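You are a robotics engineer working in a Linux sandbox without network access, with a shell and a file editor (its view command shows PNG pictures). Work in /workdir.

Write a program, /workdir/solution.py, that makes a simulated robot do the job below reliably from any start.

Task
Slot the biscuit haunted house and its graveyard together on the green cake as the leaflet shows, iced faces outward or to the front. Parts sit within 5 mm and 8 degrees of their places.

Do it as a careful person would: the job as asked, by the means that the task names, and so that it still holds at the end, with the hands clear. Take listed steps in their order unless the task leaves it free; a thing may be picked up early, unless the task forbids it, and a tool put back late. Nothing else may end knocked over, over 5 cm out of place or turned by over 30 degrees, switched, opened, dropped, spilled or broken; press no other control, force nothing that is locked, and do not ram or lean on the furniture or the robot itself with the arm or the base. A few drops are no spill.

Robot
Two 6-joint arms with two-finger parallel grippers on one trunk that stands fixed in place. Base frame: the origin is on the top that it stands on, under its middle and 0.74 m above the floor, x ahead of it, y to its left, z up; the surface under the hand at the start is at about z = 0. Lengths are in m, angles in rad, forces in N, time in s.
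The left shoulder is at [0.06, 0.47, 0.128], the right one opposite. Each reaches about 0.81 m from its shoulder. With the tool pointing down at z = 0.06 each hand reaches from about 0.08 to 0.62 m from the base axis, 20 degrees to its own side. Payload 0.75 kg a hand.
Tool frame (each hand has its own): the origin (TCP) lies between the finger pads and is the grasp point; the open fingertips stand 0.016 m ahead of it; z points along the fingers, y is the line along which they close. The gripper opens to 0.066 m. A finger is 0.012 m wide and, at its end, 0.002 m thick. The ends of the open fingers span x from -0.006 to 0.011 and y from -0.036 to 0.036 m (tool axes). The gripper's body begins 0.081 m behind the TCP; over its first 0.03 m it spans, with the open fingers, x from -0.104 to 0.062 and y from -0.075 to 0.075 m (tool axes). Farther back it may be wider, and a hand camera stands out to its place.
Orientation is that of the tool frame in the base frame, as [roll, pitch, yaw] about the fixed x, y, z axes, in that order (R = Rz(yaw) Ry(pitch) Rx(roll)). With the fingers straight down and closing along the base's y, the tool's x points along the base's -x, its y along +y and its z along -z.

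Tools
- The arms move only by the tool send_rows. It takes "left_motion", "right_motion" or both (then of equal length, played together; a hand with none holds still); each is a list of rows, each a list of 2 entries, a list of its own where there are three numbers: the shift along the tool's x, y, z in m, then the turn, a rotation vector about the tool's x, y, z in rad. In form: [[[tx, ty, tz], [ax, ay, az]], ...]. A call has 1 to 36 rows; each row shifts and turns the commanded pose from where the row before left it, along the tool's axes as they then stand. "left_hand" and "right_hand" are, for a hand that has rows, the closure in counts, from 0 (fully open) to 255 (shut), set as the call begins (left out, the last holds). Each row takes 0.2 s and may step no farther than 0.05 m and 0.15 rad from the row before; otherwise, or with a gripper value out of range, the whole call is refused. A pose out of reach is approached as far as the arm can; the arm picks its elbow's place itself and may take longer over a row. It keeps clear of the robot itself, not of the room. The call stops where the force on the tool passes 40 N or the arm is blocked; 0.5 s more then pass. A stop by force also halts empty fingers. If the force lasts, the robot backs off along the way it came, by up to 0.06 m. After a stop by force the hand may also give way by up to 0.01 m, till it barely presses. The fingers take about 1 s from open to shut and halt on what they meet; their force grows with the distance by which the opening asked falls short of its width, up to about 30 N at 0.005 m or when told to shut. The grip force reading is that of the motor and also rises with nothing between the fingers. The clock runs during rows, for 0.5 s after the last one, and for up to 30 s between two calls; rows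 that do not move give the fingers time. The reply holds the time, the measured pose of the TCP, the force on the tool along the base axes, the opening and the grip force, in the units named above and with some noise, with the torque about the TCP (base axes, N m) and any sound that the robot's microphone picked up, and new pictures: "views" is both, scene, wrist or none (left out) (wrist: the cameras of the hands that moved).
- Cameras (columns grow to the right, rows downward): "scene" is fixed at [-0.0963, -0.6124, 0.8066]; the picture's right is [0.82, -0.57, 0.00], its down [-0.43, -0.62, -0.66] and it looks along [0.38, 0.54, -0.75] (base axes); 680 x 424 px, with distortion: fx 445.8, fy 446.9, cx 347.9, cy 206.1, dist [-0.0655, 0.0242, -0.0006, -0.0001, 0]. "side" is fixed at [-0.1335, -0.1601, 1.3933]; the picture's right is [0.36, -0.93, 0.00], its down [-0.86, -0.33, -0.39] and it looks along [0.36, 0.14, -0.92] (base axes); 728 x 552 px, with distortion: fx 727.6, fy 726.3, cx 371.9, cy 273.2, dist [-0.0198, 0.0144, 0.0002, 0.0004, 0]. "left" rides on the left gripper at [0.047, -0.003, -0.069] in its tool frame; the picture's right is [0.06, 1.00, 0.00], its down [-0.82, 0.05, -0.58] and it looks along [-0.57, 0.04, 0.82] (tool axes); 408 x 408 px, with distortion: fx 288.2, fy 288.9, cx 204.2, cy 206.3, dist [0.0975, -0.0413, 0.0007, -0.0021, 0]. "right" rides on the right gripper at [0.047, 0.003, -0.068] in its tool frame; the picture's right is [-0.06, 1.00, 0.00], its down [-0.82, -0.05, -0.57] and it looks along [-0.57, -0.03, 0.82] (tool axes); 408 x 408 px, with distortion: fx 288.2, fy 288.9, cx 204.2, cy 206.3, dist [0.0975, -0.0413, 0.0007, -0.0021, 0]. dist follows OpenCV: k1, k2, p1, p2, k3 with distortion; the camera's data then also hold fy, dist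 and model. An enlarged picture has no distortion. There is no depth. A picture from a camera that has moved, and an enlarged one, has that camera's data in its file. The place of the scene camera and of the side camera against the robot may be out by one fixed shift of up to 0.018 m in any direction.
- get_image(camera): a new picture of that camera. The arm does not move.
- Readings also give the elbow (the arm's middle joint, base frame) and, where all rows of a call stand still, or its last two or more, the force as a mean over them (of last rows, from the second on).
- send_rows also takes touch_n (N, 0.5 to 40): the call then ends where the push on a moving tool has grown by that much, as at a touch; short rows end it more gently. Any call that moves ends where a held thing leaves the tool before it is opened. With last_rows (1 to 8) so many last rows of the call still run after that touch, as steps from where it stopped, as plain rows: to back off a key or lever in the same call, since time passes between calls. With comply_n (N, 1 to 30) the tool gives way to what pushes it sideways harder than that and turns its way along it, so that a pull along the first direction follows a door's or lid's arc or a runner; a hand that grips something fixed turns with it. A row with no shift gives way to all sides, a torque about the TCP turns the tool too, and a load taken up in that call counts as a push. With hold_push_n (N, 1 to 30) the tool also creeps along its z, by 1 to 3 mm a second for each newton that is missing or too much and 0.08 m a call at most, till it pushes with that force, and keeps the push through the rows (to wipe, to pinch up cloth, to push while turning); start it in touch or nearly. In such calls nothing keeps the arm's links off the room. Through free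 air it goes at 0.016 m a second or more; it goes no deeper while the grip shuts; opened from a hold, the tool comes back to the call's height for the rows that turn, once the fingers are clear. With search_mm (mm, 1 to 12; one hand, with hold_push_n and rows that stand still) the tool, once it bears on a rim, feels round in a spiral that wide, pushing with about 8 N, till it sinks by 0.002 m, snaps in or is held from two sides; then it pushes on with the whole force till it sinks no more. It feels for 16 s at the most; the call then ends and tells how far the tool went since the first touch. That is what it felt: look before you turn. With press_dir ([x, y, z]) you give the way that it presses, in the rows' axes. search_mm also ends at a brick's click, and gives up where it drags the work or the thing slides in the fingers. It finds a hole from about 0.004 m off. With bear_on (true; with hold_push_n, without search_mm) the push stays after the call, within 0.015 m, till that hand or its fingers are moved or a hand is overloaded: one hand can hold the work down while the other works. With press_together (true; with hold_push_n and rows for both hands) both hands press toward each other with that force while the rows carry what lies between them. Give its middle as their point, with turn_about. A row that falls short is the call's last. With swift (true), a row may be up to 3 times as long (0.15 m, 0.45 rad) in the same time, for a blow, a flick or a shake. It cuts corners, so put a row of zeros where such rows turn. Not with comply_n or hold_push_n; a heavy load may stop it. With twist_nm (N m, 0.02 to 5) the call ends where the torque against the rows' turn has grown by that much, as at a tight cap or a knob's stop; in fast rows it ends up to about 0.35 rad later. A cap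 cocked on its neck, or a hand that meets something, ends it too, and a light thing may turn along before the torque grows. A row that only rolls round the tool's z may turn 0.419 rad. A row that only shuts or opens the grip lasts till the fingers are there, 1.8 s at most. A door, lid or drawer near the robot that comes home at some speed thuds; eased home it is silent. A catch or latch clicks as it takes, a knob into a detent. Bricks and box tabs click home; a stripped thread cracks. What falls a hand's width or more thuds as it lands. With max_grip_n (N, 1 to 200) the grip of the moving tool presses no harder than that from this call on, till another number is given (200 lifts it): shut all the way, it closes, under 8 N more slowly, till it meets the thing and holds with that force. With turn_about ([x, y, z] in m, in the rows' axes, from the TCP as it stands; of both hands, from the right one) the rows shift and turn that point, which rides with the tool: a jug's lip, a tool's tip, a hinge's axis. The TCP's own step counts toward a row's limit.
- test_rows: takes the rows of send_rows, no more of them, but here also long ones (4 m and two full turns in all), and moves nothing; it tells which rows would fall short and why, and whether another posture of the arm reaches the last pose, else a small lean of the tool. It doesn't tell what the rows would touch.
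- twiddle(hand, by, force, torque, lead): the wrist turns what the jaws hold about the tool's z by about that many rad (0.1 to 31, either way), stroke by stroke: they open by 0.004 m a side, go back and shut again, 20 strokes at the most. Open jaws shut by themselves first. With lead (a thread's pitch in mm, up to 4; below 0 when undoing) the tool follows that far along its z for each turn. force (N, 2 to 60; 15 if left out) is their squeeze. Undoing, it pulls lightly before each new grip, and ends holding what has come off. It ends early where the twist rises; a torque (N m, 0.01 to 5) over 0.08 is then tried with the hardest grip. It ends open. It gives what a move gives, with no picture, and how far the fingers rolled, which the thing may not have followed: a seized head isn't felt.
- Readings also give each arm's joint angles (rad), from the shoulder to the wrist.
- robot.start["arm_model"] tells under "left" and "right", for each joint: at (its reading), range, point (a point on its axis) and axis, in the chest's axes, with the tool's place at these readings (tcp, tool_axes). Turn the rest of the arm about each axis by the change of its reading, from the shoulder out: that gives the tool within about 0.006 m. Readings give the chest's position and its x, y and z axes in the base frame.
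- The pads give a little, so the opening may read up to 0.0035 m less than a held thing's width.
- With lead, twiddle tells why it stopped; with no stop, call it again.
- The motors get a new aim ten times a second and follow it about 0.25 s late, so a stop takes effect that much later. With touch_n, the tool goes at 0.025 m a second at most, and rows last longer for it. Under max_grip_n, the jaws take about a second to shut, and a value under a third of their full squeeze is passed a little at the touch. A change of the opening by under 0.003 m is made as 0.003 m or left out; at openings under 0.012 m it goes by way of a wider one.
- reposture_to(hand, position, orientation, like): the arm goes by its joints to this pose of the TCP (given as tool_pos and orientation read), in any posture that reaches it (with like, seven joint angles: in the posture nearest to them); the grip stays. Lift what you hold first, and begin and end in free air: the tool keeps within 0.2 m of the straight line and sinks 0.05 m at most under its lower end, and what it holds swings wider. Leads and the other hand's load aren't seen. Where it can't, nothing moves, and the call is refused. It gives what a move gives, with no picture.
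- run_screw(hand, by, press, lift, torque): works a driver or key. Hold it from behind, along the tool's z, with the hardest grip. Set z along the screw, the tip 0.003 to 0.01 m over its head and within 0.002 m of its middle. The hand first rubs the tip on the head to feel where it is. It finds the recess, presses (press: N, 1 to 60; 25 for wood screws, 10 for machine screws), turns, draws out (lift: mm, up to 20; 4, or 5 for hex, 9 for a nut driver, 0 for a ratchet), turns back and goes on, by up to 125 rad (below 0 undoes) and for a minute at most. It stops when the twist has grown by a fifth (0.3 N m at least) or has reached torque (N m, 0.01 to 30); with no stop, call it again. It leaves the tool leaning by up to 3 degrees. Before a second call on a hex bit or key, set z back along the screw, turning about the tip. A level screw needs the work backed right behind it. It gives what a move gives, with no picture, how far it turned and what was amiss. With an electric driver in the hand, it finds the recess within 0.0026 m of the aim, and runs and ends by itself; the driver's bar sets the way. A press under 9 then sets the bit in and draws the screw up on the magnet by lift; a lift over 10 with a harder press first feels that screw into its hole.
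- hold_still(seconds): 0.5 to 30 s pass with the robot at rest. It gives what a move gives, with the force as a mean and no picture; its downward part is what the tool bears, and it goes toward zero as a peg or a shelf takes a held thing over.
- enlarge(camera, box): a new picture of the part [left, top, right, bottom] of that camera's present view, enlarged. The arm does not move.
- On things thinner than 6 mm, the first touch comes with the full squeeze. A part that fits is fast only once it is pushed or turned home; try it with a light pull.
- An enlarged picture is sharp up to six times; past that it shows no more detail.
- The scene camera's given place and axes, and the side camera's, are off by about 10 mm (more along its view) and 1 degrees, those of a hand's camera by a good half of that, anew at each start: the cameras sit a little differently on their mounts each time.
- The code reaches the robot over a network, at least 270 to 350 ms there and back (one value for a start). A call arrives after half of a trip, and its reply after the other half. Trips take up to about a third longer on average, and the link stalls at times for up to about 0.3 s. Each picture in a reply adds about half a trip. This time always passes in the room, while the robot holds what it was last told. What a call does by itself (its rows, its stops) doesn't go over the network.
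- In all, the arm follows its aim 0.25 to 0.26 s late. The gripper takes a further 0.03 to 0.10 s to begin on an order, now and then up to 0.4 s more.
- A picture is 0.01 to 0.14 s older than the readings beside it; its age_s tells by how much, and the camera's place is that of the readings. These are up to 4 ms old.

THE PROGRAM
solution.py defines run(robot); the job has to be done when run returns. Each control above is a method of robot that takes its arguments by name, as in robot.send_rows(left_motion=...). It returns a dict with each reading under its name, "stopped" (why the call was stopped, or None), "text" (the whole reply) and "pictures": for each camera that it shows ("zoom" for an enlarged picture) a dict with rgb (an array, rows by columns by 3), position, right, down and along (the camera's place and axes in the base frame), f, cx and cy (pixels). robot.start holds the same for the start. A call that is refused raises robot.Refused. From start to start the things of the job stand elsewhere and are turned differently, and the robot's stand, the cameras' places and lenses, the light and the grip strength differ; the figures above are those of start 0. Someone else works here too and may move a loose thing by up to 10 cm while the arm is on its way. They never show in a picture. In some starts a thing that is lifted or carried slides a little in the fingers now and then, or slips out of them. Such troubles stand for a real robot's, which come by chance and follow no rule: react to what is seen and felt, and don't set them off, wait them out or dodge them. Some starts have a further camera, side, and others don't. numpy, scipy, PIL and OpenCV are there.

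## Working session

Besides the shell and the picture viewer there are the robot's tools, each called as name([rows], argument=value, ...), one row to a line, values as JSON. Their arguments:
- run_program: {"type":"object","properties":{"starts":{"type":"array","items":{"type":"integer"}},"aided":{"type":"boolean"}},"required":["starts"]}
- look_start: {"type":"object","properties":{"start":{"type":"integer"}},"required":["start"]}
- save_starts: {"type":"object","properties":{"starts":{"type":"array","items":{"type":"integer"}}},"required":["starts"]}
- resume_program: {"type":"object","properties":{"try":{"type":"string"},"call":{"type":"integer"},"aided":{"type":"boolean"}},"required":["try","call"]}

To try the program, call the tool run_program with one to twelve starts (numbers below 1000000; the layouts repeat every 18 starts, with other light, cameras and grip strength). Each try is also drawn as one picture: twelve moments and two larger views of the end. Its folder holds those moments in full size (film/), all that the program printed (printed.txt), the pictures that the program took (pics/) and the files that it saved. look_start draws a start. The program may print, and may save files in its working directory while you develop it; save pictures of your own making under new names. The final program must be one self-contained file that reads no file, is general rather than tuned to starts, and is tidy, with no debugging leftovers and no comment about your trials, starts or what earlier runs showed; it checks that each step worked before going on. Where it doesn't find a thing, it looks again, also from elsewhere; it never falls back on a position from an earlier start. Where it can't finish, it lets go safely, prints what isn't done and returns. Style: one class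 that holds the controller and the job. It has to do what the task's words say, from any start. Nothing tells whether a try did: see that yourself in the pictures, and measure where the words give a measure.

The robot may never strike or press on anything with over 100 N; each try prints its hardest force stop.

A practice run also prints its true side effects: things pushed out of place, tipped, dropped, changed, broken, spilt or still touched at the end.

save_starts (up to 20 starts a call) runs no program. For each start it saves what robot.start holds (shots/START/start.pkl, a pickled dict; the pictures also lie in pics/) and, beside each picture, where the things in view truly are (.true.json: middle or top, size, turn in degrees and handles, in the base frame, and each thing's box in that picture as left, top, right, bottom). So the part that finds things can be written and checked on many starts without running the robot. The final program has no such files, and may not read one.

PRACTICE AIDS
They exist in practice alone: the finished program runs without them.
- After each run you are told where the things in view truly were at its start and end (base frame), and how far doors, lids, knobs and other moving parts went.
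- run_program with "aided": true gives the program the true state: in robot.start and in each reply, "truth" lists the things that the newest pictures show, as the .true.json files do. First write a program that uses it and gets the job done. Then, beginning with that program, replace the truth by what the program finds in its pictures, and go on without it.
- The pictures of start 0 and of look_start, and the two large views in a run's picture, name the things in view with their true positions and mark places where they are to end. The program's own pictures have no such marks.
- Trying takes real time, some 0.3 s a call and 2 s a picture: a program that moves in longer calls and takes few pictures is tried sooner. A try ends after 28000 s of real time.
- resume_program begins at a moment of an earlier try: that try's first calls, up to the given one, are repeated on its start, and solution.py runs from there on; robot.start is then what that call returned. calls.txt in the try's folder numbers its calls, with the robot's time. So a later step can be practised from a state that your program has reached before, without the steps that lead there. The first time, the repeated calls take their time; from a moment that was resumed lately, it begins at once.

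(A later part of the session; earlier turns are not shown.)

```bash
cd /workdir/dev; cat src/m_motion.py
```

```text
class Builder:
    """Controls both arms and builds the house. A step that fails raises RuntimeError."""

    def __init__(self, robot):
        self.robot = robot
        self.random = np.random.default_rng(0)
        self.arms = self.left, self.right = [self.new_arm(name) for name in ("left", "right")]
        self.cake, self.sightings = None, []
        self.racks = {}
        self.parts = [Record(kind=kind, shape=SHAPES[kind], rack=side, seat=standing(x, y, 6), pose=None, place=None)
                      for side, seats in SEATS.items() for kind, x, y in seats]
        self.parts.append(Record(kind="pumpkin", shape=SHAPES["pumpkin"], rack=None, pose=None, place=None))

    # ------------------------------------------------------------ arms: state

    def new_arm(self, name):
        """An arm's state. Its errors are the joints' offsets, the camera's and the shoulder's;
        its grip is the tool's pose in the frame of the part that it holds, its load."""
        start = self.robot.start
        shoulder = np.add(start["chest position"], start["arm_model"][name]["point"][1])
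        side = np.sign(shoulder[1])
        arm = Record(name=name, side=side, shoulder=shoulder, errors=np.zeros(15), load=None, grip=None,
                     way_back=None,
                     signs=np.array([-side, 1, 1, -side, 1, -side]), lens=make_view(start["pictures"][name]))
        self.read(arm, start)
        arm.aim = arm.joints + give(arm.joints)[0]
        arm.mount = invert(shifted(chain(arm.joints)[0], shoulder)) @ arm.lens.pose
        return arm

    def read(self, arm, reply):
        """Takes the joint angles from a reply, sharpened by the finer reading of the tool."""
        q = np.delete(reply[arm.name + "_joint angles"], 2) * arm.signs
        T = shifted(chain(q)[0], arm.shoulder)
        R = Rotation.from_euler("xyz", reply[arm.name + "_orientation"]).as_matrix()
        miss = np.r_[reply[arm.name + "_tool_pos"] - T[:3, 3], turn_vector(R @ T[:3, :3].T)]
        J, weight = jacobian(q), np.repeat([50.0, 0.4], 3)
        arm.joints = q + np.linalg.solve(J.T @ (weight[:, None] * J) + np.eye(6), J.T @ (weight * miss))
        arm.gap, arm.squeeze = reply[arm.name + "_finger_gap"], reply[arm.name + "_grasp_force"]

    def other(self, arm):
        return self.right if arm is self.left else self.left

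    def frames(self, arm, q):
        """Where the upper arm, the forearm and the tool truly are at these joint readings."""
        return [shifted(F, arm.shoulder + arm.errors[12:]) for F in frames(q + arm.errors[:6])]

    def tool(self, arm, q=None):
        return self.frames(arm, arm.joints if q is None else q)[2]

    def mount(self, arm):
        return arm.mount @ twist(arm.errors[6:12])

    def joints(self, arm, T):
        """The joint readings at which the tool is truly at this pose."""
        return joints_for(shifted(T, -arm.shoulder - arm.errors[12:])) - arm.errors[:6]

    def holder(self, part):
        return next((arm for arm in self.arms if arm.load is part), None)

    def where(self, part):
        arm = self.holder(part)
        return self.tool(arm) @ invert(arm.grip) if arm else part.pose

    # ------------------------------------------------------------ arms: moving

    def send(self, arm, aims, **options):
        """Sends rows that lead the arm's aim through these joint angles."""
        rows, reached, before = [], [], arm.aim
        for aim in aims:
            far, turned = apart(frames(before)[2], frames(aim)[2])
            steps = np.linspace(before, aim, 2 + int(max(far / 0.046, turned / 0.138)))
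            poses = frames(steps)[2]
            rows += [untwist(step).round(7).reshape(2, 3).tolist() for step in invert(poses[:-1]) @ poses[1:]]
            reached += list(steps[1:])
            before = aim
        for first in range(0, len(rows), 36):
            reply = self.robot.send_rows(**{arm.name + "_motion": rows[first:first + 36]}, **options)
            for each in self.arms:
                self.read(each, reply)
            arm.aim = reached[min(first + 36, len(rows)) - 1]
            if reply["stopped"] or "out of reach" in reply["text"]:
                self.note("stop", arm.name, (reply["stopped"] or "reach")[:90], arm.gap * 1e3, arm.squeeze)
                arm.aim = arm.joints
                raise RuntimeError(f"the {arm.name} arm stopped: {reply['stopped'] or 'out of reach'}")

    def follow(self, arm, path, **options):
        """Moves through joint angles, leading each joint by its sag and friction, then lets the
        aim rest where the joints hold still. What is missed corrects the reckoned aim."""
        aims, way, before = [], np.zeros(6), arm.joints
        for q in path:
            sag, friction = give(q)
            way = np.where(abs(q - before) > 1e-5, np.sign(q - before), way)
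            aims.append(q + sag + way * friction)
            before = q
        self.send(arm, aims + [aims[-1]] * 2 + [path[-1] + sag], **options)
        arm.aim = arm.aim - 0.6 * (path[-1] - arm.joints)

    def slide(self, arm, *goals, step=0.015):
        """Moves the tool in straight lines through some poses."""
        path, start = [], self.tool(arm)
        for goal in goals:
            far, turned = apart(start, goal)
            count = 1 + int(1.8 * max(far / step, turned / (6 * step)))
            path += [self.joints(arm, blend(start, goal, t)) for t in eased(count)]
            start = goal
        if abs(np.diff([arm.joints] + path, axis=0)).max() > 0.5:
            raise RuntimeError(f"the {arm.name} arm cannot go straight there")
        self.follow(arm, path)

    def settle(self, arm, goal, frame, within, tries=8):
        """Nudges the fewest joints, again and again, till a frame that rides with the tool is at
        its goal within so many mm along, and mrad about, its axes."""
        scale = np.array(within) * MM
        for attempt in range(tries + 1):
            F = self.tool(arm) @ frame
            miss = untwist(invert(F) @ goal @ frame) / scale
            if abs(miss).max() < 1 + 0.1 * attempt or attempt == tries:
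                self.note("settled", arm.name, attempt, miss * within)
                return
            J = np.kron(np.eye(2), F[:3, :3].T) @ jacobian(arm.joints + arm.errors[:6], frame[:3, 3]) / scale[:, None]
            A = J * JOINT_SETS[:, None]
            nudges = np.linalg.solve(A.swapaxes(1, 2) @ A + 400 * np.eye(6), (miss @ A)[..., None])[..., 0]
            risk = JOINT_SETS @ (((J * NUDGE_NOISE) ** 2).sum(axis=0) + 1e-3)
            self.follow(arm, [arm.joints + nudges[np.argmin(length(miss - nudges @ J.T) ** 2 + risk)]])

    def stay(self, arm, rows=1, **options):
        """Rows that do not move. A flickering touch can stop them; the aim is then taken up again."""
        aim = arm.aim
        try:
            self.send(arm, [aim] * rows, **options)
        except RuntimeError:
            self.send(arm, [aim] * 3)

    def ask_fingers(self, arm, gap, force=200):
        self.stay(arm, max_grip_n=force, **{arm.name + "_hand": int(round(255 * (1 - gap / WIDE_OPEN)))})

    def set_fingers(self, arm, gap):
        if abs(gap - arm.gap) > 3 * MM:
            self.ask_fingers(arm, gap)

    # ------------------------------------------------------------ arms: keeping clear

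    def things(self, *without):
        """The solids of the job that no hand holds."""
        solids = [(CAKE, self.cake)] + [(RACK, T) for T in self.racks.values()]
        return solids + [(part.shape, part.pose) for part in self.parts if part.pose is not None
                         and not self.holder(part) and not any(part is other for other in without)]

    def surroundings(self, *without):
        """All that stands still. Till a rack is found, its whole side is kept clear of."""
        solids = self.things(*without) + [(shape, self.cake @ T) for shape, T in ROOM] + POLE
        return solids + [(RACK_ZONES[side], self.cake) for side in SEATS if side not in self.racks]

    def body(self, arm, q=None, gap=None):
        """The solids of an arm, now or at these joint readings."""
        upper, fore, tool = self.frames(arm, arm.joints if q is None else q)
        return ([(b, upper) for b in UPPER_BLOCKS] + [(b, fore) for b in FOREARM_BLOCKS]
                + hand_solids(tool, arm.gap if gap is None else gap))

    def loaded_body(self, arm):
        return self.body(arm) + ([(arm.load.shape, self.where(arm.load))] if arm.load else [])

    def room(self, arm, q, solids, gap=None):
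        """For a stack of joint readings, how far the arm is from the solids and from itself.
        Without a gap, the hand is as it is now, with its load."""
        upper, fore, tool = self.frames(arm, q)
        balls = hand_balls(arm.gap if gap is None else gap)
        if gap is None and arm.load:
            balls = np.vstack([balls, moved_balls(invert(arm.grip), arm.load.shape.balls)])
        hand = moved_balls(tool, balls)
        links = np.hstack([moved_balls(upper, UPPER_BALLS), moved_balls(fore, FOREARM_BALLS)])
        pedestals = [(b, pose(each.shoulder)) for b in PEDESTAL for each in self.arms]
        itself = np.minimum(
            room_of(moved_balls(invert(upper) @ tool, balls), [(b, HERE) for b in UPPER_BLOCKS], 0.02),
            room_of(moved_balls(invert(fore) @ tool, JUTTING_BALLS), [(FOREARM_BLOCKS[1], HERE)], 0.02) + 5 * MM)
        return np.min([room_of(hand, solids + pedestals, 0.02), room_of(links, solids, 0.02), itself], axis=0)

    def strain(self, arm, stages, cost, gap, solids, least=2 * MM):
        """Adds to the costs of some choices what the postures and the tight spots of their tool
        poses cost, stage by stage; infinite where one is out of reach or too near something."""
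        cost, q = np.array(cost, float), np.zeros((len(stages), len(cost), 6))
        spare, room = np.full((2, len(cost)), 1.0)
        left = np.flatnonzero(np.isfinite(cost))
        for k, poses in enumerate(stages):
            q[k, left] = self.joints(arm, poses[left])
            spare[left] = np.minimum(spare[left], spare_travel(q[k, left]))
            left = left[(spare[left] > 0.03) & (abs(q[k, left] - q[0, left]).max(axis=1) < 1.2)]
        for k in range(len(stages)):
            room[left] = np.minimum(room[left], self.room(arm, q[k, left], solids, gap))
            left = left[room[left] > least]
        total = np.full(len(cost), np.inf)
        total[left] = (cost + short_of(spare, 0.4, 0.25) + short_of(room, least + 7 * MM, 4 * MM))[left]
        return total

    def route(self, arm, goal, margin):
        """Corners of a free way to some joint angles, or None. Next to its ends the way may be
        as tight as they are."""
        solids = self.surroundings() + self.loaded_body(self.other(arm))
        nodes = np.array([arm.joints, goal])
        tight = self.room(arm, nodes, solids) - 1.5 * MM

        def free(q):
            away = length((q[:, None] - nodes[:2]) * JOINT_TRAVEL)
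            return self.room(arm, q, solids) > np.minimum((tight + 0.12 * away).min(axis=1), margin)

        known = {}
        for spread in (0, 0.03, 0.06, 0.1, 0.15, 0.2):
            if spread:
                share = np.clip(self.random.uniform(-0.3, 1.3, (250, 1)), 0, 1)
                q = arm.joints + share * (goal - arm.joints) + self.random.normal(0, 2 * spread, (250, 6)) * (0, 0, 0, 1, 1, 1)
                q = self.joints(arm, shifted(self.tool(arm, q), self.random.normal(spread * Z, 0.7 * spread, (250, 3))))
                q = q[spare_travel(q) > 0.05]
                nodes = np.vstack([nodes, q[free(q)][:16]])
            ways = length((nodes[:, None] - nodes) * JOINT_TRAVEL)
            while True:
                costs = ways + 0.03
                for pair, is_free in known.items():
                    costs[pair] *= is_free
                totals, before = dijkstra(costs, indices=0, return_predecessors=True)
                if not np.isfinite(totals[1]):
                    break
                corners = [1]
                while corners[0]:
                    corners.insert(0, before[corners[0]])
                for a, b in zip(corners, corners[1:]):
                    if (a, b) not in known:
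                        known[a, b] = free(np.linspace(nodes[a], nodes[b], 3 + int(ways[a, b] / 0.008))).all()
                    if not known[a, b]:
                        break
                else:
                    return nodes[corners]
        return None

    def travel(self, arm, goal, make_room=True):
        """Moves to joint angles by a free way; the other arm makes room if it has to."""
        other = self.other(arm)
        crowded = make_room and self.room(arm, goal[None], self.loaded_body(other))[0] < 12 * MM
        corners = None if crowded else self.route(arm, goal, 14 * MM)
        if corners is None and make_room:
            self.park(other)
            corners = self.route(arm, goal, 14 * MM)
        if corners is None:
            corners = self.route(arm, goal, 6 * MM)
        if corners is None:
            raise RuntimeError(f"the {arm.name} arm has no free way")
        self.note("travel", arm.name, len(corners), goal, self.tool(arm, goal)[:3, 3] * 1e3)
        path = []
        for start, end in zip(corners, corners[1:]):
            count = 2 + int(1.8 * max(length((end - start) * JOINT_TRAVEL) / 0.04, abs(end - start).max() / 0.14))
            path += [start + (end - start) * t for t in eased(count)]
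        self.follow(arm, path)

    def park(self, arm):
        """Takes the arm to its own side, clear of the work."""
        height = 0.33 if arm.load else 0.26
        T = pose((0.35, arm.side * 0.36, height), about(Y, 165 * DEG))
        if apart(T, self.tool(arm))[0] > 0.02:
            self.travel(arm, self.joints(arm, T), make_room=False)
```

```bash
cd /workdir/dev; cat src/n_look.py src/p_job.py
```

```text
    # ------------------------------------------------------------ looking

    def look(self, arm, around=None):
        """A picture from the hand's camera, enlarged round some points if they are given, with
        the camera's true pose."""
        box = None
        if around is not None:
            arm.lens.pose = self.tool(arm) @ self.mount(arm)
            pixels, width = project(arm.lens, around), arm.lens.rgb.shape[1]
            finest = width * arm.lens.focal[0] / (2500 * length(around.mean(axis=0) - arm.lens.pose[:3, 3]))
            half = max(np.ptp(pixels, axis=0).max() + 40, finest) / 2
            if half < 0.42 * width:
                middle = np.clip((pixels.min(axis=0) + pixels.max(axis=0)) / 2, half, width - half)
                box = [int(v) for v in (*(middle - half), *(middle + half))]
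        if box:
            view = make_view(self.robot.enlarge(camera=arm.name, box=box)["pictures"]["zoom"])
        else:
            view = make_view(self.robot.get_image(camera=arm.name)["pictures"][arm.name])
        arm.joints = joints_for(shifted(view.pose @ invert(arm.mount), -arm.shoulder))
        view.arm, view.joints, view.pose = arm, arm.joints, self.tool(arm) @ self.mount(arm)
        view.vague = finger_solids(self.tool(arm), arm.gap) + self.body(self.other(arm))
        return view

    def vantage(self, arm, points, solids, normal=None, near=0.15, far=0.34, steep=(12, 70), unlike=()):
        """Joint angles, best first, from which the hand's camera sees the first of some sets of
        points, and if it can the others; it faces them along their normal."""
        count, focus = 3000, np.vstack(points).mean(axis=0)
        rise, heading = self.random.uniform(*steep, count) * DEG, self.random.uniform(-math.pi, math.pi, count)
        distance = self.random.uniform(near, far, count)
        R = about(Z, heading) @ about(Y, 90 * DEG + rise) @ about(Z, self.random.uniform(-math.pi, math.pi, count))
        sight = R[..., 2]
        cameras = pose(focus - distance[:, None] * sight, R @ about(X, -14 * DEG))
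        tools = cameras @ invert(self.mount(arm))
        cost = 0.6 * (distance / 0.2) ** 2
        if normal is not None:
            cost += short_of(abs(sight @ normal), 0.75, 0.22)
        for eye in unlike:
            cost += short_of(length(cameras[:, :3, 3] - eye), 0.15, 0.06)
        q = self.joints(arm, tools)
        cost += length((q - arm.joints) * JOINT_TRAVEL)
        cost[spare_travel(q) < 0.1] = np.inf
        cost[np.argsort(cost)[500:]] = np.inf
        cost = self.strain(arm, [tools], cost, WIDE_OPEN, solids, 11 * MM)
        best = np.argsort(cost)[:min(120, np.isfinite(cost).sum())]
        for k, group in enumerate(points):
            local = apply(invert(cameras[best]), group)
            x, y = local[..., 0] / local[..., 2], local[..., 1] / local[..., 2]
            seen = (abs(x) < 0.66) & (abs(y) < 0.66) & ((y < -0.2) | (abs(x) < 0.33))
            seen &= ~hidden(solids, np.repeat(cameras[best, :3, 3], len(group), axis=0),
                            np.tile(group, (len(best), 1)), -0.7 * MM).reshape(seen.shape)
            cost[best] += (2.5 if k else 7) * (1 - seen.mean(axis=1))
        best = best[np.argsort(cost[best])]
        self.note("vantage", arm.name, len(best), cost[best[:1]], distance[best[:1]], rise[best[:1]] / DEG, heading[best[:1]] / DEG)
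        return q[best]

    def go_and_face(self, arm, points, solids=(), **options):
        """Takes the arm to where its camera sees the points."""
        solids = self.surroundings() + list(solids)
        choices = self.vantage(arm, points, solids, **options)
        if not len(choices):
            raise RuntimeError(f"the {arm.name} camera cannot get a view")
        self.set_fingers(arm, WIDE_OPEN)
        self.travel(arm, choices[0], make_room=not self.other(arm).load)

    def in_view(self):
        """All solids of the job that may hide one another."""
        return self.things() + [(arm.load.shape, self.where(arm.load)) for arm in self.arms if arm.load]

    def true_up(self, view):
        """Corrects a picture's pose by the cake's edges in it."""
        T, solids = self.cake, self.in_view()[1:]
        edges = visible_edges(view, [(CAKE, T)], T, solids)
        fit = refine([(view, edges)], T, [1.2 * MM] * 3 + [0.003] * 3, (5, 4, 3, 2, 2))
        self.note("true up", view.arm.name, round(fit.support, 2), fit.count, untwist(invert(T) @ fit.pose) * 1e3)
        view.pose = T @ invert(fit.pose) @ view.pose
        return view

    def fit_part(self, part, views, T, spread, pivot=(0, 0, 0)):
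        """Fits a part's pose to pictures. It may differ from T by about the spread: mm along and
        degrees about the part's own axes, at the pivot."""
        spread = np.array(spread) * np.repeat([MM, DEG], 3)
        others = [solid for solid in self.things(part)]
        frame = T @ pose(pivot)

        def sights(F):
            solid = (part.shape, F @ pose(-np.asarray(pivot)))
            return [(view, visible_edges(view, [solid], F, others + [solid])) for view in views]

        starts = [frame]
        if spread[:3].max() > 1.6 * MM:
            turns = np.vstack([np.zeros(3), self.random.normal(0, 1, (24, 3))]) * spread[3:]
            steps = [(frame[:3, k] * 1.3 * MM, int(2 * spread[k] / (1.3 * MM))) for k in range(3)]
            starts.append(search(sights(frame), [frame @ pose(R=turn(v)) for v in turns], grid(*steps), 1.6))
        fits = []
        for F in starts:
            F = refine(sights(F), F, spread, (5, 4, 3), frame).pose
            fits.append(refine(sights(F), F, spread, (3, 2, 2), frame))
        fit = max(fits, key=lambda fit: fit.support)
        self.note("fit", part.kind, [round(f.support, 2) for f in fits], fit.count, untwist(invert(frame) @ fit.pose) * np.repeat([1e3, 1 / DEG], 3))
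        fit.pose = fit.pose @ pose(-np.asarray(pivot))
        self.keep("fit", views, part.kind, T, fit.pose, others)
        return fit

    # ------------------------------------------------------------ calibrating

    def calibrate(self):
        """Fits both arms' errors and the cake's pose to all sightings of the cake."""
        spread = np.r_[ARM_SPREAD, ARM_SPREAD, 0.1, 0.1, 0.002, 0.3]
        for _ in range(6):
            known = np.r_[self.left.errors, self.right.errors, 0, 0, self.cake[2, 3] - CAKE_TOP, 0]
            H, g = np.diag(spread ** -2.0), known / spread ** 2
            for seen in self.sightings:
                arm = seen.arm
                camera = self.tool(arm, seen.joints) @ self.mount(arm)
                miss = untwist(invert(self.cake @ seen.camera) @ camera)
                to_camera = np.kron(np.eye(2), camera[:3, :3].T)
                J, first = np.zeros((6, 34)), 0 if arm is self.left else 15
                J[:, first:first + 6] = to_camera @ jacobian(seen.joints + arm.errors[:6], self.mount(arm)[:3, 3])
                J[:, first + 6:first + 12] = np.eye(6)
                J[:, first + 12:first + 15] = to_camera[:, :3]
                J[:, 30:33] = -to_camera[:, :3]
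                J[:, 33] = -to_camera @ np.r_[np.cross(Z, camera[:3, 3] - self.cake[:3, 3]), Z]
                seen.misfit = math.sqrt(miss @ seen.weight @ miss / 6)
                weight = seen.weight / math.hypot(1, seen.misfit / 2)
                H, g = H + J.T @ weight @ J, g + J.T @ weight @ miss
            step = -np.linalg.solve(H, g)
            self.left.errors, self.right.errors = self.left.errors + step[:15], self.right.errors + step[15:30]
            self.cake = flat_pose(*(self.cake[:3, 3] + step[30:33]), yaw_of(self.cake) + step[33])

    def add_sighting(self, view, fit):
        """Keeps where a picture puts its camera relative to the cake, and how surely."""
        camera = invert(fit.pose) @ view.pose
        R, p = camera[:3, :3], camera[:3, 3]
        to_cake = np.block([[R, np.cross(np.eye(3), p) @ R], [np.zeros((3, 3)), R]])
        covariance = 3 * np.linalg.inv(to_cake.T @ fit.information @ to_cake) + np.diag(VIEW_SPREAD ** 2)
        if not self.sightings:
            self.cake = flat_pose(*fit.pose[:2, 3], CAKE_TOP, yaw_of(fit.pose))
        self.sightings.append(Record(arm=view.arm, joints=view.joints, camera=camera, weight=np.linalg.inv(covariance)))
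        self.calibrate()

    def rough_cake(self, *views):
        """Where the green patch in some pictures puts the cake, or None."""
        masks, grounds = zip(*[from_above(view, np.float32(greenness(view.rgb) > 0.22), CAKE_TOP) for view in views])
        cover, T = match_slab(np.max(masks, axis=0), grounds[0], CAKE, np.arange(-30, 31, 3) * DEG)
        return T if cover > 0.25 else None

    def find_cake(self, view, near):
        """Fits the cake to a hand's picture, though the camera's pose is only roughly known."""
        poses = [near @ turned_at(CAKE_MIDDLE, flat_pose(0, 0, z, yaw))
                 for yaw in np.arange(-15, 16, 2.5) * DEG for z in (-0.02, 0, 0.02)]
        green = Record(**vars(view))
        green.tones = np.clip(greenness(view.rgb), 0, 0.4)
        T = search([(green, visible_edges(view, [(CAKE, near)], near))], poses,
                   grid((4 * MM * X, 15), (4 * MM * Y, 15)), 2.5)
        for reaches in ((9, 7, 5, 4, 3, 2), (3, 2, 2)):
            fit = refine([(view, visible_edges(view, [(CAKE, T)], T, self.in_view()[1:]))], T, [0.02] * 3 + [0.1] * 3, reaches)
            T = fit.pose
        self.note("cake", view.arm.name, round(fit.support, 2), fit.count, untwist(invert(near) @ fit.pose) * 1e3)
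        return fit if fit.support > 0.6 and fit.count > 120 else None

    def cake_view(self, arm, tried):
        """A posture that shows the cake from well above all things, unlike those tried."""
        count, target = 4000, apply(self.cake, CAKE_MIDDLE)
        rise, heading, roll = self.random.uniform((40, -90, -180), (85, 90, 180), (count, 3)).T * DEG
        R = about(Z, heading) @ about(Y, 90 * DEG + rise) @ about(Z, roll)
        tools = pose(target - self.random.uniform(0.27, 0.34, (count, 1)) * R[..., 2], R) @ invert(self.mount(arm))
        q, hand = self.joints(arm, tools), apply(tools, hand_balls(WIDE_OPEN)[:, :3])
        low, high = hand.min(axis=1), hand.max(axis=1)
        q = q[(spare_travel(q) > 0.15) & (abs(q[:, 3]) < 1.3) & (low[:, 2] > 0.21) & (low[:, 0] > 0.1)
              & (high[:, 0] < target[0] + 0.07) & (arm.side * tools[:, 1, 3] > -0.1)]
        q = q[self.room(arm, q, self.surroundings() + self.body(self.other(arm))) >= 0.02]
        weights = np.array([3, 2, 2, 1.5, 1.5, 0.7])
        if not tried:
            return q[np.argmin(length((q - np.median(q, axis=0)) * weights))]
        return q[np.argmax(length((q[:, None] - np.array(tried)) * weights).min(axis=1))]

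    def learn_arms(self):
        """Finds the cake and looks at it from many postures, till both arms are calibrated."""
        self.cake = self.rough_cake(*map(make_view, self.robot.start["pictures"].values()))
        if self.cake is None:
            self.cake = flat_pose(0.36, 0.1, CAKE_TOP, 0)
        for arm in self.arms:
            self.park(arm)
        for arm in self.arms:
            tried, seen = [], 0
            while seen < 7:
                if len(tried) == 16:
                    raise RuntimeError("the cake is not to be seen")
                tried.append(self.cake_view(arm, tried))
                self.travel(arm, tried[-1])
                view = self.look(arm)
                near = self.cake if seen else self.rough_cake(view)
                fit = self.find_cake(view, near) if near is not None else None
                if fit:
                    self.add_sighting(view, fit)
                    seen += 1
            self.note("errors", arm.errors * 1e3, self.cake[:3, 3] * 1e3, yaw_of(self.cake) / DEG, np.array([s.misfit for s in self.sightings]))
            self.park(arm)

    # ------------------------------------------------------------ finding things

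    def rack_members(self, side, T):
        return [(RACK, T)] + [(part.shape, T @ part.seat) for part in self.parts if part.rack == side]

    def fit_rack(self, side, view, T, shift, yaw):
        """Fits a rack with its parts to a picture, within this shift and yaw of T; whether it was there."""
        def sights(T):
            members = self.rack_members(side, T)
            return [(view, visible_edges(view, members, T, members))]

        step = 4 * MM if shift > 0.02 else 1.5 * MM
        poses = [T @ turned_at(RACK.middle, spin(Z, a)) for a in np.arange(-yaw, yaw + 1e-6, step / 0.12)]
        start = T
        fits = []
        for T in (T, search(sights(T), poses, grid((step * X, int(shift / step)), (step * Y, int(shift / step))), 2.5)):
            for reaches in ((7, 5, 4, 3), (3, 2, 2)):
                fit = refine(sights(T), T, (2 * step, 2 * step, 0.5 * MM, 0.001, 0.001, 10 * step), reaches)
                fit.pose = T = flat_pose(*fit.pose[:2, 3], 0, yaw_of(fit.pose))
            fits.append(fit)
        fit = fits[int(fits[1].support > fits[0].support + 0.05)]
        T = fit.pose
        self.note("rack", side, round(fit.support, 2), fit.count, untwist(invert(start) @ T) * 1e3)
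        self.keep("rack", [view], side, start, T, self.rack_members(side, T))
        if fit.support < 0.5:
            return False
        self.racks[side] = T
        for part in self.parts:
            if part.rack == side:
                part.pose = T @ part.seat
        return True

    def find_rack(self, arm):
        """Looks for the rack on an arm's side of the cake."""
        zone, eyes = RACK_ZONES[arm.name], []
        near = self.racks.get(arm.name, self.cake @ pose(zone.middle * (1, 1, 0) - RACK.middle * (1, 1, 0) - CAKE_TOP * Z))
        for _ in range(4):
            points = apply(near, RACK.middle + grid((0.06 * X, 2), (0.06 * Y, 2)) + 0.16 * Z)
            self.go_and_face(arm, [points - 0.12 * Z], near=0.3, far=0.38, steep=(50, 75), unlike=eyes)
            view = self.look(arm)
            if self.fit_rack(arm.name, view, near, 0.11, 30 * DEG):
                return
            eyes.append(view.pose[:3, 3])
        raise RuntimeError(f"the {arm.name} rack is not to be seen")

    # ------------------------------------------------------------ planning

    def opening(self, part):
        return 50 * MM if part.shape.round else 22 * MM

    def goals(self, place):
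        """The poses that a place stands for, moved along with the parts that carry it."""
        carriers = [part for part in self.parts if part.kind in place.on]
        goals = [self.cake @ T for T in place.poses]
        if not carriers:
            return goals
        seat = place.poses[0][2, 3] * Y + 0.03 * Y
        meant = np.array([apply(self.cake @ part.place.poses[0], seat) for part in carriers])
        found = np.array([apply(part.pose, seat) for part in carriers])
        yaw = 0.0
        if len(carriers) == 2:
            yaw = np.cross(unit(meant[1] - meant[0]), unit(found[1] - found[0]))[2]
        motion = pose((found - meant).mean(axis=0)) @ turned_at(meant.mean(axis=0), spin(Z, yaw))
        return [motion @ T for T in goals]

    def above(self, place, goal, lift):
        """A part's pose on its way down; it is skewed till shortly before it engages."""
        skew = place.skew * (lift > place.mouth + 6 * MM)
        return pose(goal[:3, 3] + lift * Z, about(Z, skew) @ goal[:3, :3])

    def taking_cost(self, arm, part, grips, cost):
        T, out = part.pose @ grips, way_out(part.shape, grips)
        stages = [T, drawn_back(T, out), drawn_back(T, out / 2), shifted(T, 0.05 * Z)]
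        return self.strain(arm, stages, cost + leverage(part.shape, part.pose, grips), self.opening(part),
                           self.surroundings(part))

    def putting_cost(self, arm, part, place, goal, grips, cost, least=2 * MM):
        T, out = goal @ grips, way_out(part.shape, grips)
        stages = [T, drawn_back(T, out), drawn_back(T, out / 2)]
        stages += [self.above(place, goal, lift) @ grips for lift in np.linspace(place.clear, place.mouth + 8 * MM, 3)]
        return self.strain(arm, stages, cost + leverage(part.shape, goal, grips), self.opening(part),
                           self.surroundings(part), least)

    def plan_handover(self, part, giver, first, first_cost, second, second_cost):
        """The best grips for both hands, and a pose of the part at which both can hold it."""
        taker, gap, best = self.other(giver), self.opening(part), Record(cost=np.inf)
        a, b = [self.random.permutation(np.argsort(cost)[:min(1500, np.isfinite(cost).sum())])[:250]
                for cost in (first_cost, second_cost)]
        a, b = [index.ravel() for index in np.meshgrid(a, b)]
        cosine = (first[a, :3, 2] * second[b, :3, 2]).sum(axis=1)
        cost = first_cost[a] + second_cost[b] + short_of(cosine, -0.5, 0.5)
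        order = np.argsort(np.where(cosine < 0.4, cost, np.inf))[:min(6000, (cosine < 0.4).sum())]
        a, b, cost = a[order], b[order], cost[order]
        room = room_of(moved_balls(invert(first[a]) @ second[b], hand_balls(gap)), hand_solids(HERE, gap), 0.015)
        cost = np.where(room > 4 * MM, cost + short_of(room, 12 * MM, 5 * MM), np.inf)
        solids, count = self.surroundings(part), 300
        for k in np.argsort(cost)[:min(12, np.isfinite(cost).sum())]:
            if cost[k] > best.cost:
                break
            A, B = first[a[k]], second[b[k]]
            down = unit(A[:3, 2] + B[:3, 2])
            across = unit(A[:3, 2] - B[:3, 2]) * -giver.side
            level = pose(R=np.array([np.cross(across, -down), across, -down])) @ pose(-part.shape.centre)
            yaw, roll = self.random.uniform(-1, 1, (2, count)) * [[1.2], [0.7]]
            T = pose(self.random.uniform((0.16, -0.15, 0.1), (0.38, 0.15, 0.3), (count, 3))) @ spin(Z, yaw) @ spin(X, roll) @ level
            total = cost[k] + (leverage(part.shape, T, A) + leverage(part.shape, T, B)) / 2 + 3 * T[:, 2, 3]
            total[room_of(moved_balls(T, part.shape.balls), solids) < 0.03] = np.inf
            for arm, G in ((giver, A), (taker, B)):
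                total = self.strain(arm, [T @ G, drawn_back(T @ G, way_out(part.shape, G))], total, gap, solids, 12 * MM)
            for n in np.argsort(total)[:4]:
                body = self.body(giver, self.joints(giver, T[n] @ A), gap)
                if total[n] < best.cost and self.room(taker, self.joints(taker, T[n] @ B)[None], body, gap)[0] > 4 * MM:
                    best = Record(cost=total[n], arm=giver, grip=A, meeting=T[n], second=B)
        best.cost += HANDOVER_COST
        return best

    def plan(self, part, place):
        """The cheapest way to take a part to a place: an arm and its grip, and either the goal, or
        a meeting with the other hand and that hand's grip."""
        grips, quality = random_grips(part.shape, self.random)
        holder = self.holder(part)
        if holder:
            firsts = [(holder, holder.grip[None], np.zeros(1))]
        else:
            firsts = [(arm, grips, self.taking_cost(arm, part, grips, quality)) for arm in self.arms]
        firsts = [first for first in firsts if np.isfinite(first[2]).any()]
        best, goals = Record(cost=np.inf, meeting=None), self.goals(place)
        for arm, first, cost in firsts:
            for k, goal in enumerate(goals):
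                total = self.putting_cost(arm, part, place, goal, first, cost, 0 if holder else 2 * MM)
                if total.min() < best.cost:
                    best = Record(cost=total.min(), arm=arm, grip=first[total.argmin()], meeting=None, goal=k)
        for arm, first, cost in firsts:
            if best.cost > cost.min() + HANDOVER_COST + 3:
                last = np.min([self.putting_cost(self.other(arm), part, place, goal, grips, quality) for goal in goals], axis=0)
                best = min(best, self.plan_handover(part, arm, first, cost, grips, last), key=lambda plan: plan.cost)
        return best
```

```bash
cd /workdir/dev; cat src/q_steps.py dbg.py x5.py
```

```text
    # ------------------------------------------------------------ handling a part

    def outline_points(self, part, T):
        return apply(T, part.shape.balls[:, :3])

    def holds(self, arm, part):
        return arm.squeeze > 0.4

    def close_on(self, arm, part):
        """Pinches a part lightly. Fingers that meet a biscuit at speed dent it, so they are first
        set to a narrow range of openings, from which one short, slow stroke ends just on it."""
        for _ in range(25):
            if arm.squeeze < 0.8 or arm.gap > BESIDE_BISCUIT:
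                self.ask_fingers(arm, BESIDE_BISCUIT)
            self.ask_fingers(arm, RUN_UP + self.random.uniform(-0.2, 0.2) * MM)
            start = arm.gap
            if abs(arm.gap - RUN_UP) < 0.22 * MM:
                self.ask_fingers(arm, arm.gap - PINCH_STROKE, GENTLE_GRIP)
                self.stay(arm, 2, max_grip_n=200)
                self.note("closed", part.kind, start * 1e3, arm.gap * 1e3, arm.squeeze)
                if arm.squeeze >= SURE_GRIP:
                    return
        raise RuntimeError("the fingers did not close on it")

    def check_grip(self, arm, views, spread):
        """Measures how the part lies in the fingers; gives how far that was off (mm)."""
        part, tool = arm.load, self.tool(arm)
        before = tool @ invert(arm.grip)
        fit = self.fit_part(part, views, before, spread, apply(arm.grip, PINCH))
        if fit.support < 0.4 or fit.count < 25:
            raise RuntimeError("it is not to be seen in the fingers")
        arm.grip = invert(fit.pose) @ tool
        self.note("squeeze", arm.gap * 1e3, arm.squeeze)
        return length(self.outline_points(part, fit.pose) - self.outline_points(part, before)).max() / MM

    def pinch(self, arm, part, grip):
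        """Goes in from the drawn-back pose and shuts the fingers lightly on the part."""
        at = self.where(part)
        goal, start = at @ grip, drawn_back(at @ grip, way_out(part.shape, grip))
        self.settle(arm, start, pose(PINCH), (3, 2, 4, 25, 25, 25), 3)
        arm.way_back = start
        self.slide(arm, goal)
        self.settle(arm, goal, pose(PINCH), (1.3, 0.6, 1.3, 15, 20, 15), 6)
        grip = invert(at) @ self.tool(arm)
        self.close_on(arm, part)
        grip[2, 3] *= part.shape.round
        return grip

    def let_go(self, arm):
        """Opens the fingers and draws them off the part."""
        part = arm.load
        part.pose, arm.way_back = self.where(part), drawn_back(self.tool(arm), way_out(part.shape, arm.grip))
        arm.load = None
        self.set_fingers(arm, self.opening(part))
        self.go_back(arm)

    def go_back(self, arm):
        goal, arm.way_back = arm.way_back, None
        self.slide(arm, goal)

    def take(self, arm, part, grip):
        """Picks a part up, after a last look from close by."""
        self.set_fingers(arm, self.opening(part))
        self.travel(arm, self.joints(arm, drawn_back(part.pose @ grip, way_out(part.shape, grip))))
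        view, before = self.look(arm), part.pose
        if part.rack:
            found = self.fit_rack(part.rack, view, self.racks[part.rack], 9 * MM, 2.5 * DEG)
            if not found or apart(before, part.pose)[0] > 5 * MM:
                self.find_rack(self.left if part.rack == "left" else self.right)
                raise RuntimeError("its rack has moved")
        spread = (2, 2, 2, 4, 4, 4) if part.shape.round else (0.7, 0.5, 1.5, 3, 1, 0.5)
        fit = self.fit_part(part, [view], part.pose, spread)
        if fit.support < 0.5:
            raise RuntimeError("it is not where it was")
        part.pose = fit.pose
        arm.grip, arm.load, part.rack = self.pinch(arm, part, grip), part, None
        T = self.tool(arm)
        arm.way_back = None
        self.slide(arm, shifted(T, 20 * MM * Z), step=6 * MM)
        self.slide(arm, shifted(T, 50 * MM * Z))

    def hand_over(self, giver, meeting, grip):
        """Passes the load to the other hand, which takes it with this grip."""
        part, taker = giver.load, self.other(giver)
        self.travel(giver, self.joints(giver, meeting @ giver.grip))
        points = self.outline_points(part, self.where(part))
        self.go_and_face(taker, [points], self.loaded_body(giver), normal=meeting[:3, 2], steep=(0, 60))
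        self.check_grip(giver, [self.look(taker, points)], (4, 4, 1.2, 2, 2, 5))
        goal, gap = self.where(part) @ grip, self.opening(part)
        if not np.isfinite(self.strain(taker, [goal[None]], [0], gap, self.body(giver, gap=gap), 0)[0]):
            raise RuntimeError("the hands would meet")
        self.set_fingers(taker, gap)
        self.travel(taker, self.joints(taker, drawn_back(goal, way_out(part.shape, grip))), make_room=False)
        self.check_grip(giver, [self.look(taker)], (0.7, 0.7, 1.5, 2, 2, 0.5))
        taker.grip = self.pinch(taker, part, grip)
        taker.load, taker.way_back = part, None
        self.let_go(giver)

    def post_watcher(self, arm, place, goal):
        """Takes the free hand to where it sees the load go into its place."""
        part = arm.load
        mouth = self.above(place, goal, place.mouth + 3 * MM)
        tools = [self.tool(arm), mouth @ arm.grip, goal @ arm.grip]
        tools.append(drawn_back(tools[-1], way_out(part.shape, arm.grip)))
        solids = [(part.shape, mouth)] + [s for T in tools for s in self.body(arm, self.joints(arm, T), self.opening(part))]
        edges = apply(self.cake, CAKE.edges[:, :3])
        nearby = edges[np.argsort(length(edges - goal[:3, 3]))[:120:6]] + 2 * MM * Z
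        faces = [self.outline_points(part, T) for T in (mouth, self.where(part))]
        self.go_and_face(self.other(arm), [faces[0], nearby, faces[1]], solids, normal=None if part.shape.round else goal[:3, 2])
        return np.vstack([faces[0], nearby])

    def both_views(self, arm, around):
        return [self.true_up(self.look(self.other(arm), around)), self.true_up(self.look(arm))]

    def put(self, arm, place, choice):
        """Lowers the load into its place, lets go, and checks that it sits there."""
        part, watcher = arm.load, self.other(arm)
        goal = self.goals(place)[choice]

        def at(lift):
            return self.above(place, goal, lift) @ arm.grip

        self.travel(arm, self.joints(arm, at(place.clear)))
        around = self.post_watcher(arm, place, goal)
        view = self.true_up(self.look(watcher, np.vstack([around, self.outline_points(part, self.where(part))])))
        if self.check_grip(arm, [view], (4, 4, 1.2, 2, 2, 5)) > 3:
            if not np.isfinite(self.putting_cost(arm, part, place, goal, arm.grip[None], [0], 0)[0]):
                raise RuntimeError("it has shifted in the fingers")
        arm.way_back = at(place.clear)
        self.settle(arm, at(place.clear), invert(arm.grip), (2, 4, 2, 20, 20, 20), 3)
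        self.slide(arm, at(place.mouth + 8 * MM))
        for _ in range(3):
            for _ in range(3):
                self.slide(arm, at(place.mouth + 3 * MM), step=5 * MM)
                views = self.both_views(arm, around)
                for carrier in self.parts:
                    if carrier.kind in place.on:
                        carrier.pose = self.fit_part(carrier, views, carrier.pose, (0.5, 0.3, 0.5, 1, 0.5, 0.2)).pose
                goal = self.goals(place)[choice]
                if self.check_grip(arm, views, (2, 2, 1.2, 2, 2, 2)) < 3:
                    break
            self.settle(arm, at(place.mouth + 2 * MM), invert(arm.grip), (0.4, 0.9, 0.4, 10, 8, 8))
            self.slide(arm, at(place.mouth - 6 * MM), step=3 * MM)
            self.note("entered", untwist(invert(goal) @ self.where(part)) * 1e3)
            self.check_grip(arm, self.both_views(arm, around), (1.5, 3, 1.2, 2, 2, 3))
            self.note("found", untwist(invert(goal) @ self.where(part)) * 1e3)
            if self.where(part)[2, 3] - goal[2, 3] < place.mouth - 3.5 * MM:
                break
        else:
            raise RuntimeError("it does not go in")
        self.slide(arm, at(1 * MM), step=5 * MM)
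        self.settle(arm, at(1 * MM), invert(arm.grip), (1.2, 1.0, 1.2, 15, 20, 15), 4)
        self.let_go(arm)
        fit = self.fit_part(part, self.both_views(arm, around), goal, (1.5, 3, 1.2, 3, 2, 3))
        off, askew = apart(fit.pose, goal, part.shape.centre)
        self.note("PLACED", part.kind, fit.support, untwist(invert(goal) @ fit.pose) * np.repeat([1e3, 1 / DEG], 3))
        part.pose = fit.pose
        if fit.support < 0.4 or off > 3.5 * MM or (askew > 5 * DEG and not part.shape.round):
            raise RuntimeError("it does not sit right")
        part.place = place

    # ------------------------------------------------------------ the job

    def recover(self):
        """After trouble: notes what has left the fingers, and backs out of tight spots."""
        for arm in self.arms:
            if arm.load and not self.holds(arm, arm.load):
                arm.load.pose, arm.load = None, None
            if arm.way_back is not None:
                if not arm.load:
                    self.set_fingers(arm, max(arm.gap, 22 * MM))
                self.go_back(arm)

    def fill(self, place):
        """Brings a part of the right kind to a place; whether that worked."""
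        part = None
        for _ in range(3):
            try:
                self.recover()
                if part is None or part.rack:
                    part = self.choose(place)
                if part.pose is None:
                    raise RuntimeError("lost")
                plan = self.plan(part, place)
                if not np.isfinite(plan.cost):
                    raise RuntimeError("no grip takes it there")
                self.note("plan", part.kind, plan.arm.name, plan.cost, "handover" if plan.meeting is not None else "", apply(plan.grip, PINCH) * 1e3, plan.grip[:3, 2])
                if not self.holder(part):
                    self.take(plan.arm, part, plan.grip)
                if plan.meeting is not None:
                    self.hand_over(plan.arm, plan.meeting, plan.second)
                    plan = self.plan(part, place)
                    self.note("replan", plan.cost, "handover" if plan.meeting is not None else "")
                if np.isfinite(plan.cost) and plan.meeting is None:
                    self.put(plan.arm, place, plan.goal)
                    return True
            except RuntimeError as trouble:
                print(f"{place.kind}: {trouble}")
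                self.note("TROUBLE", place.kind, trouble)
        return False

    def choose(self, place):
        """The part for a place that leaves the easiest ways for the others of its kind."""
        spare = [part for part in self.parts if part.kind == place.kind and not part.place]
        if len(spare) == 1:
            return spare[0]
        places = [place] + [later for later in LEAFLET if later.kind == place.kind and later is not place][1 - len(spare):]
        costs = np.array([[self.plan(part, later).cost for part in spare] for later in places])
        self.note("choose", costs.round(1).tolist())
        return spare[linear_sum_assignment(np.minimum(costs, 1000) + self.random.uniform(0, 1, costs.shape))[1][0]]

    def build(self, places=LEAFLET):
        self.learn_arms()
        for arm in self.arms:
            self.find_rack(arm)
        for place in places:
            if not self.fill(place):
                break
        for arm in self.arms:
            self.park(arm)


# ======== development only
import pickle, traceback, time, os
np.set_printoptions(precision=2, suppress=True, linewidth=220)
_LOG = open('log.txt', 'w'); _KEEP = open('keep.pkl', 'wb'); _T0 = time.time()
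def _note(self, *a):
    print(getattr(self, 'calls', 0), *[round(float(x), 3) if isinstance(x, (float, np.floating)) else x for x in a], file=_LOG, flush=True)
Builder.note = _note
class Spy:
    def __init__(s, robot):
        s.r = robot; s.start = robot.start; s.Refused = robot.Refused; s.n = 0; s.last = dict(robot.start); s.b = None; s.pics = 0; s.t = 0
    def __getattr__(s, name):
        def call(**k):
            t = time.time(); r = getattr(s.r, name)(**k); s.t += time.time() - t; s.n += 1; s.last.update(r)
            if r.get('pictures'): s.pics += 1
            if s.b is not None:
                s.b.calls = s.n
                odd = [l for l in r['text'].split('\n') if any(w in l.lower() for w in ('sound', 'heard', 'blocked', 'leant', 'thud', 'crack', 'left the')) and 'none' not in l.lower()]
                key = [''.join(c for c in l if not c.isdigit()) for l in odd]
                if odd and key != s.__dict__.get('key'): s.b.note('TEXT', odd)
                s.key = key
            return r
        return call
_IDS = {id(v): k for k, v in SHAPES.items()}; _IDS[id(CAKE)] = 'cake'; _IDS[id(RACK)] = 'rack'
for _k, _v in enumerate(FINGER_BLOCKS + HAND_BLOCKS + UPPER_BLOCKS + FOREARM_BLOCKS): _IDS[id(_v)] = _k
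def _named(solids): return [(_IDS[id(s)], T) for s, T in solids]
def _keep(self, tag, views, name, prior, result, others):
    V = []
    for v in views:
        d = {a: b for a, b in vars(v).items() if a in ('pose', 'focal', 'centre', 'dist')}
        d.update(jpg=cv2.imencode('.png', v.rgb.astype(np.uint8))[1], vague=_named(v.vague), arm=getattr(getattr(v, 'arm', None), 'name', '')); V.append(d)
    pickle.dump(dict(tag=tag, call=getattr(self, 'calls', 0), views=V, name=name, prior=prior, result=result, others=_named(others), cake=self.cake), _KEEP); _KEEP.flush()
Builder.keep = _keep
def make(robot):
    spy = Spy(robot); b = Builder(spy); spy.b = b; return b
def things(robot):
    t = robot.start['truth']; return t['things'] if isinstance(t, dict) else t
def finish(b):
    print('calls', b.robot.n, 'pics', b.robot.pics, 'robot s', round(b.robot.t), 'all s', round(time.time() - _T0), 'cpu', round(time.process_time()))
def run(robot):
    b = make(robot)
    try:
        b.learn_arms()
        for arm in b.arms: b.find_rack(arm)
        for place in LEAFLET:
            if place.kind != 'pumpkin' and all(p.place for p in b.parts if p.kind in place.on):
                b.note('=====', place.kind)
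                if not b.fill(place):
                    b.note('FAILED', place.kind); print('FAILED', place.kind)
                    if any(arm.load for arm in b.arms): break
        b.recover()
        for arm in b.arms: b.park(arm)
    except Exception: traceback.print_exc(file=_LOG); print(traceback.format_exc()[-600:])
    finish(b)
```

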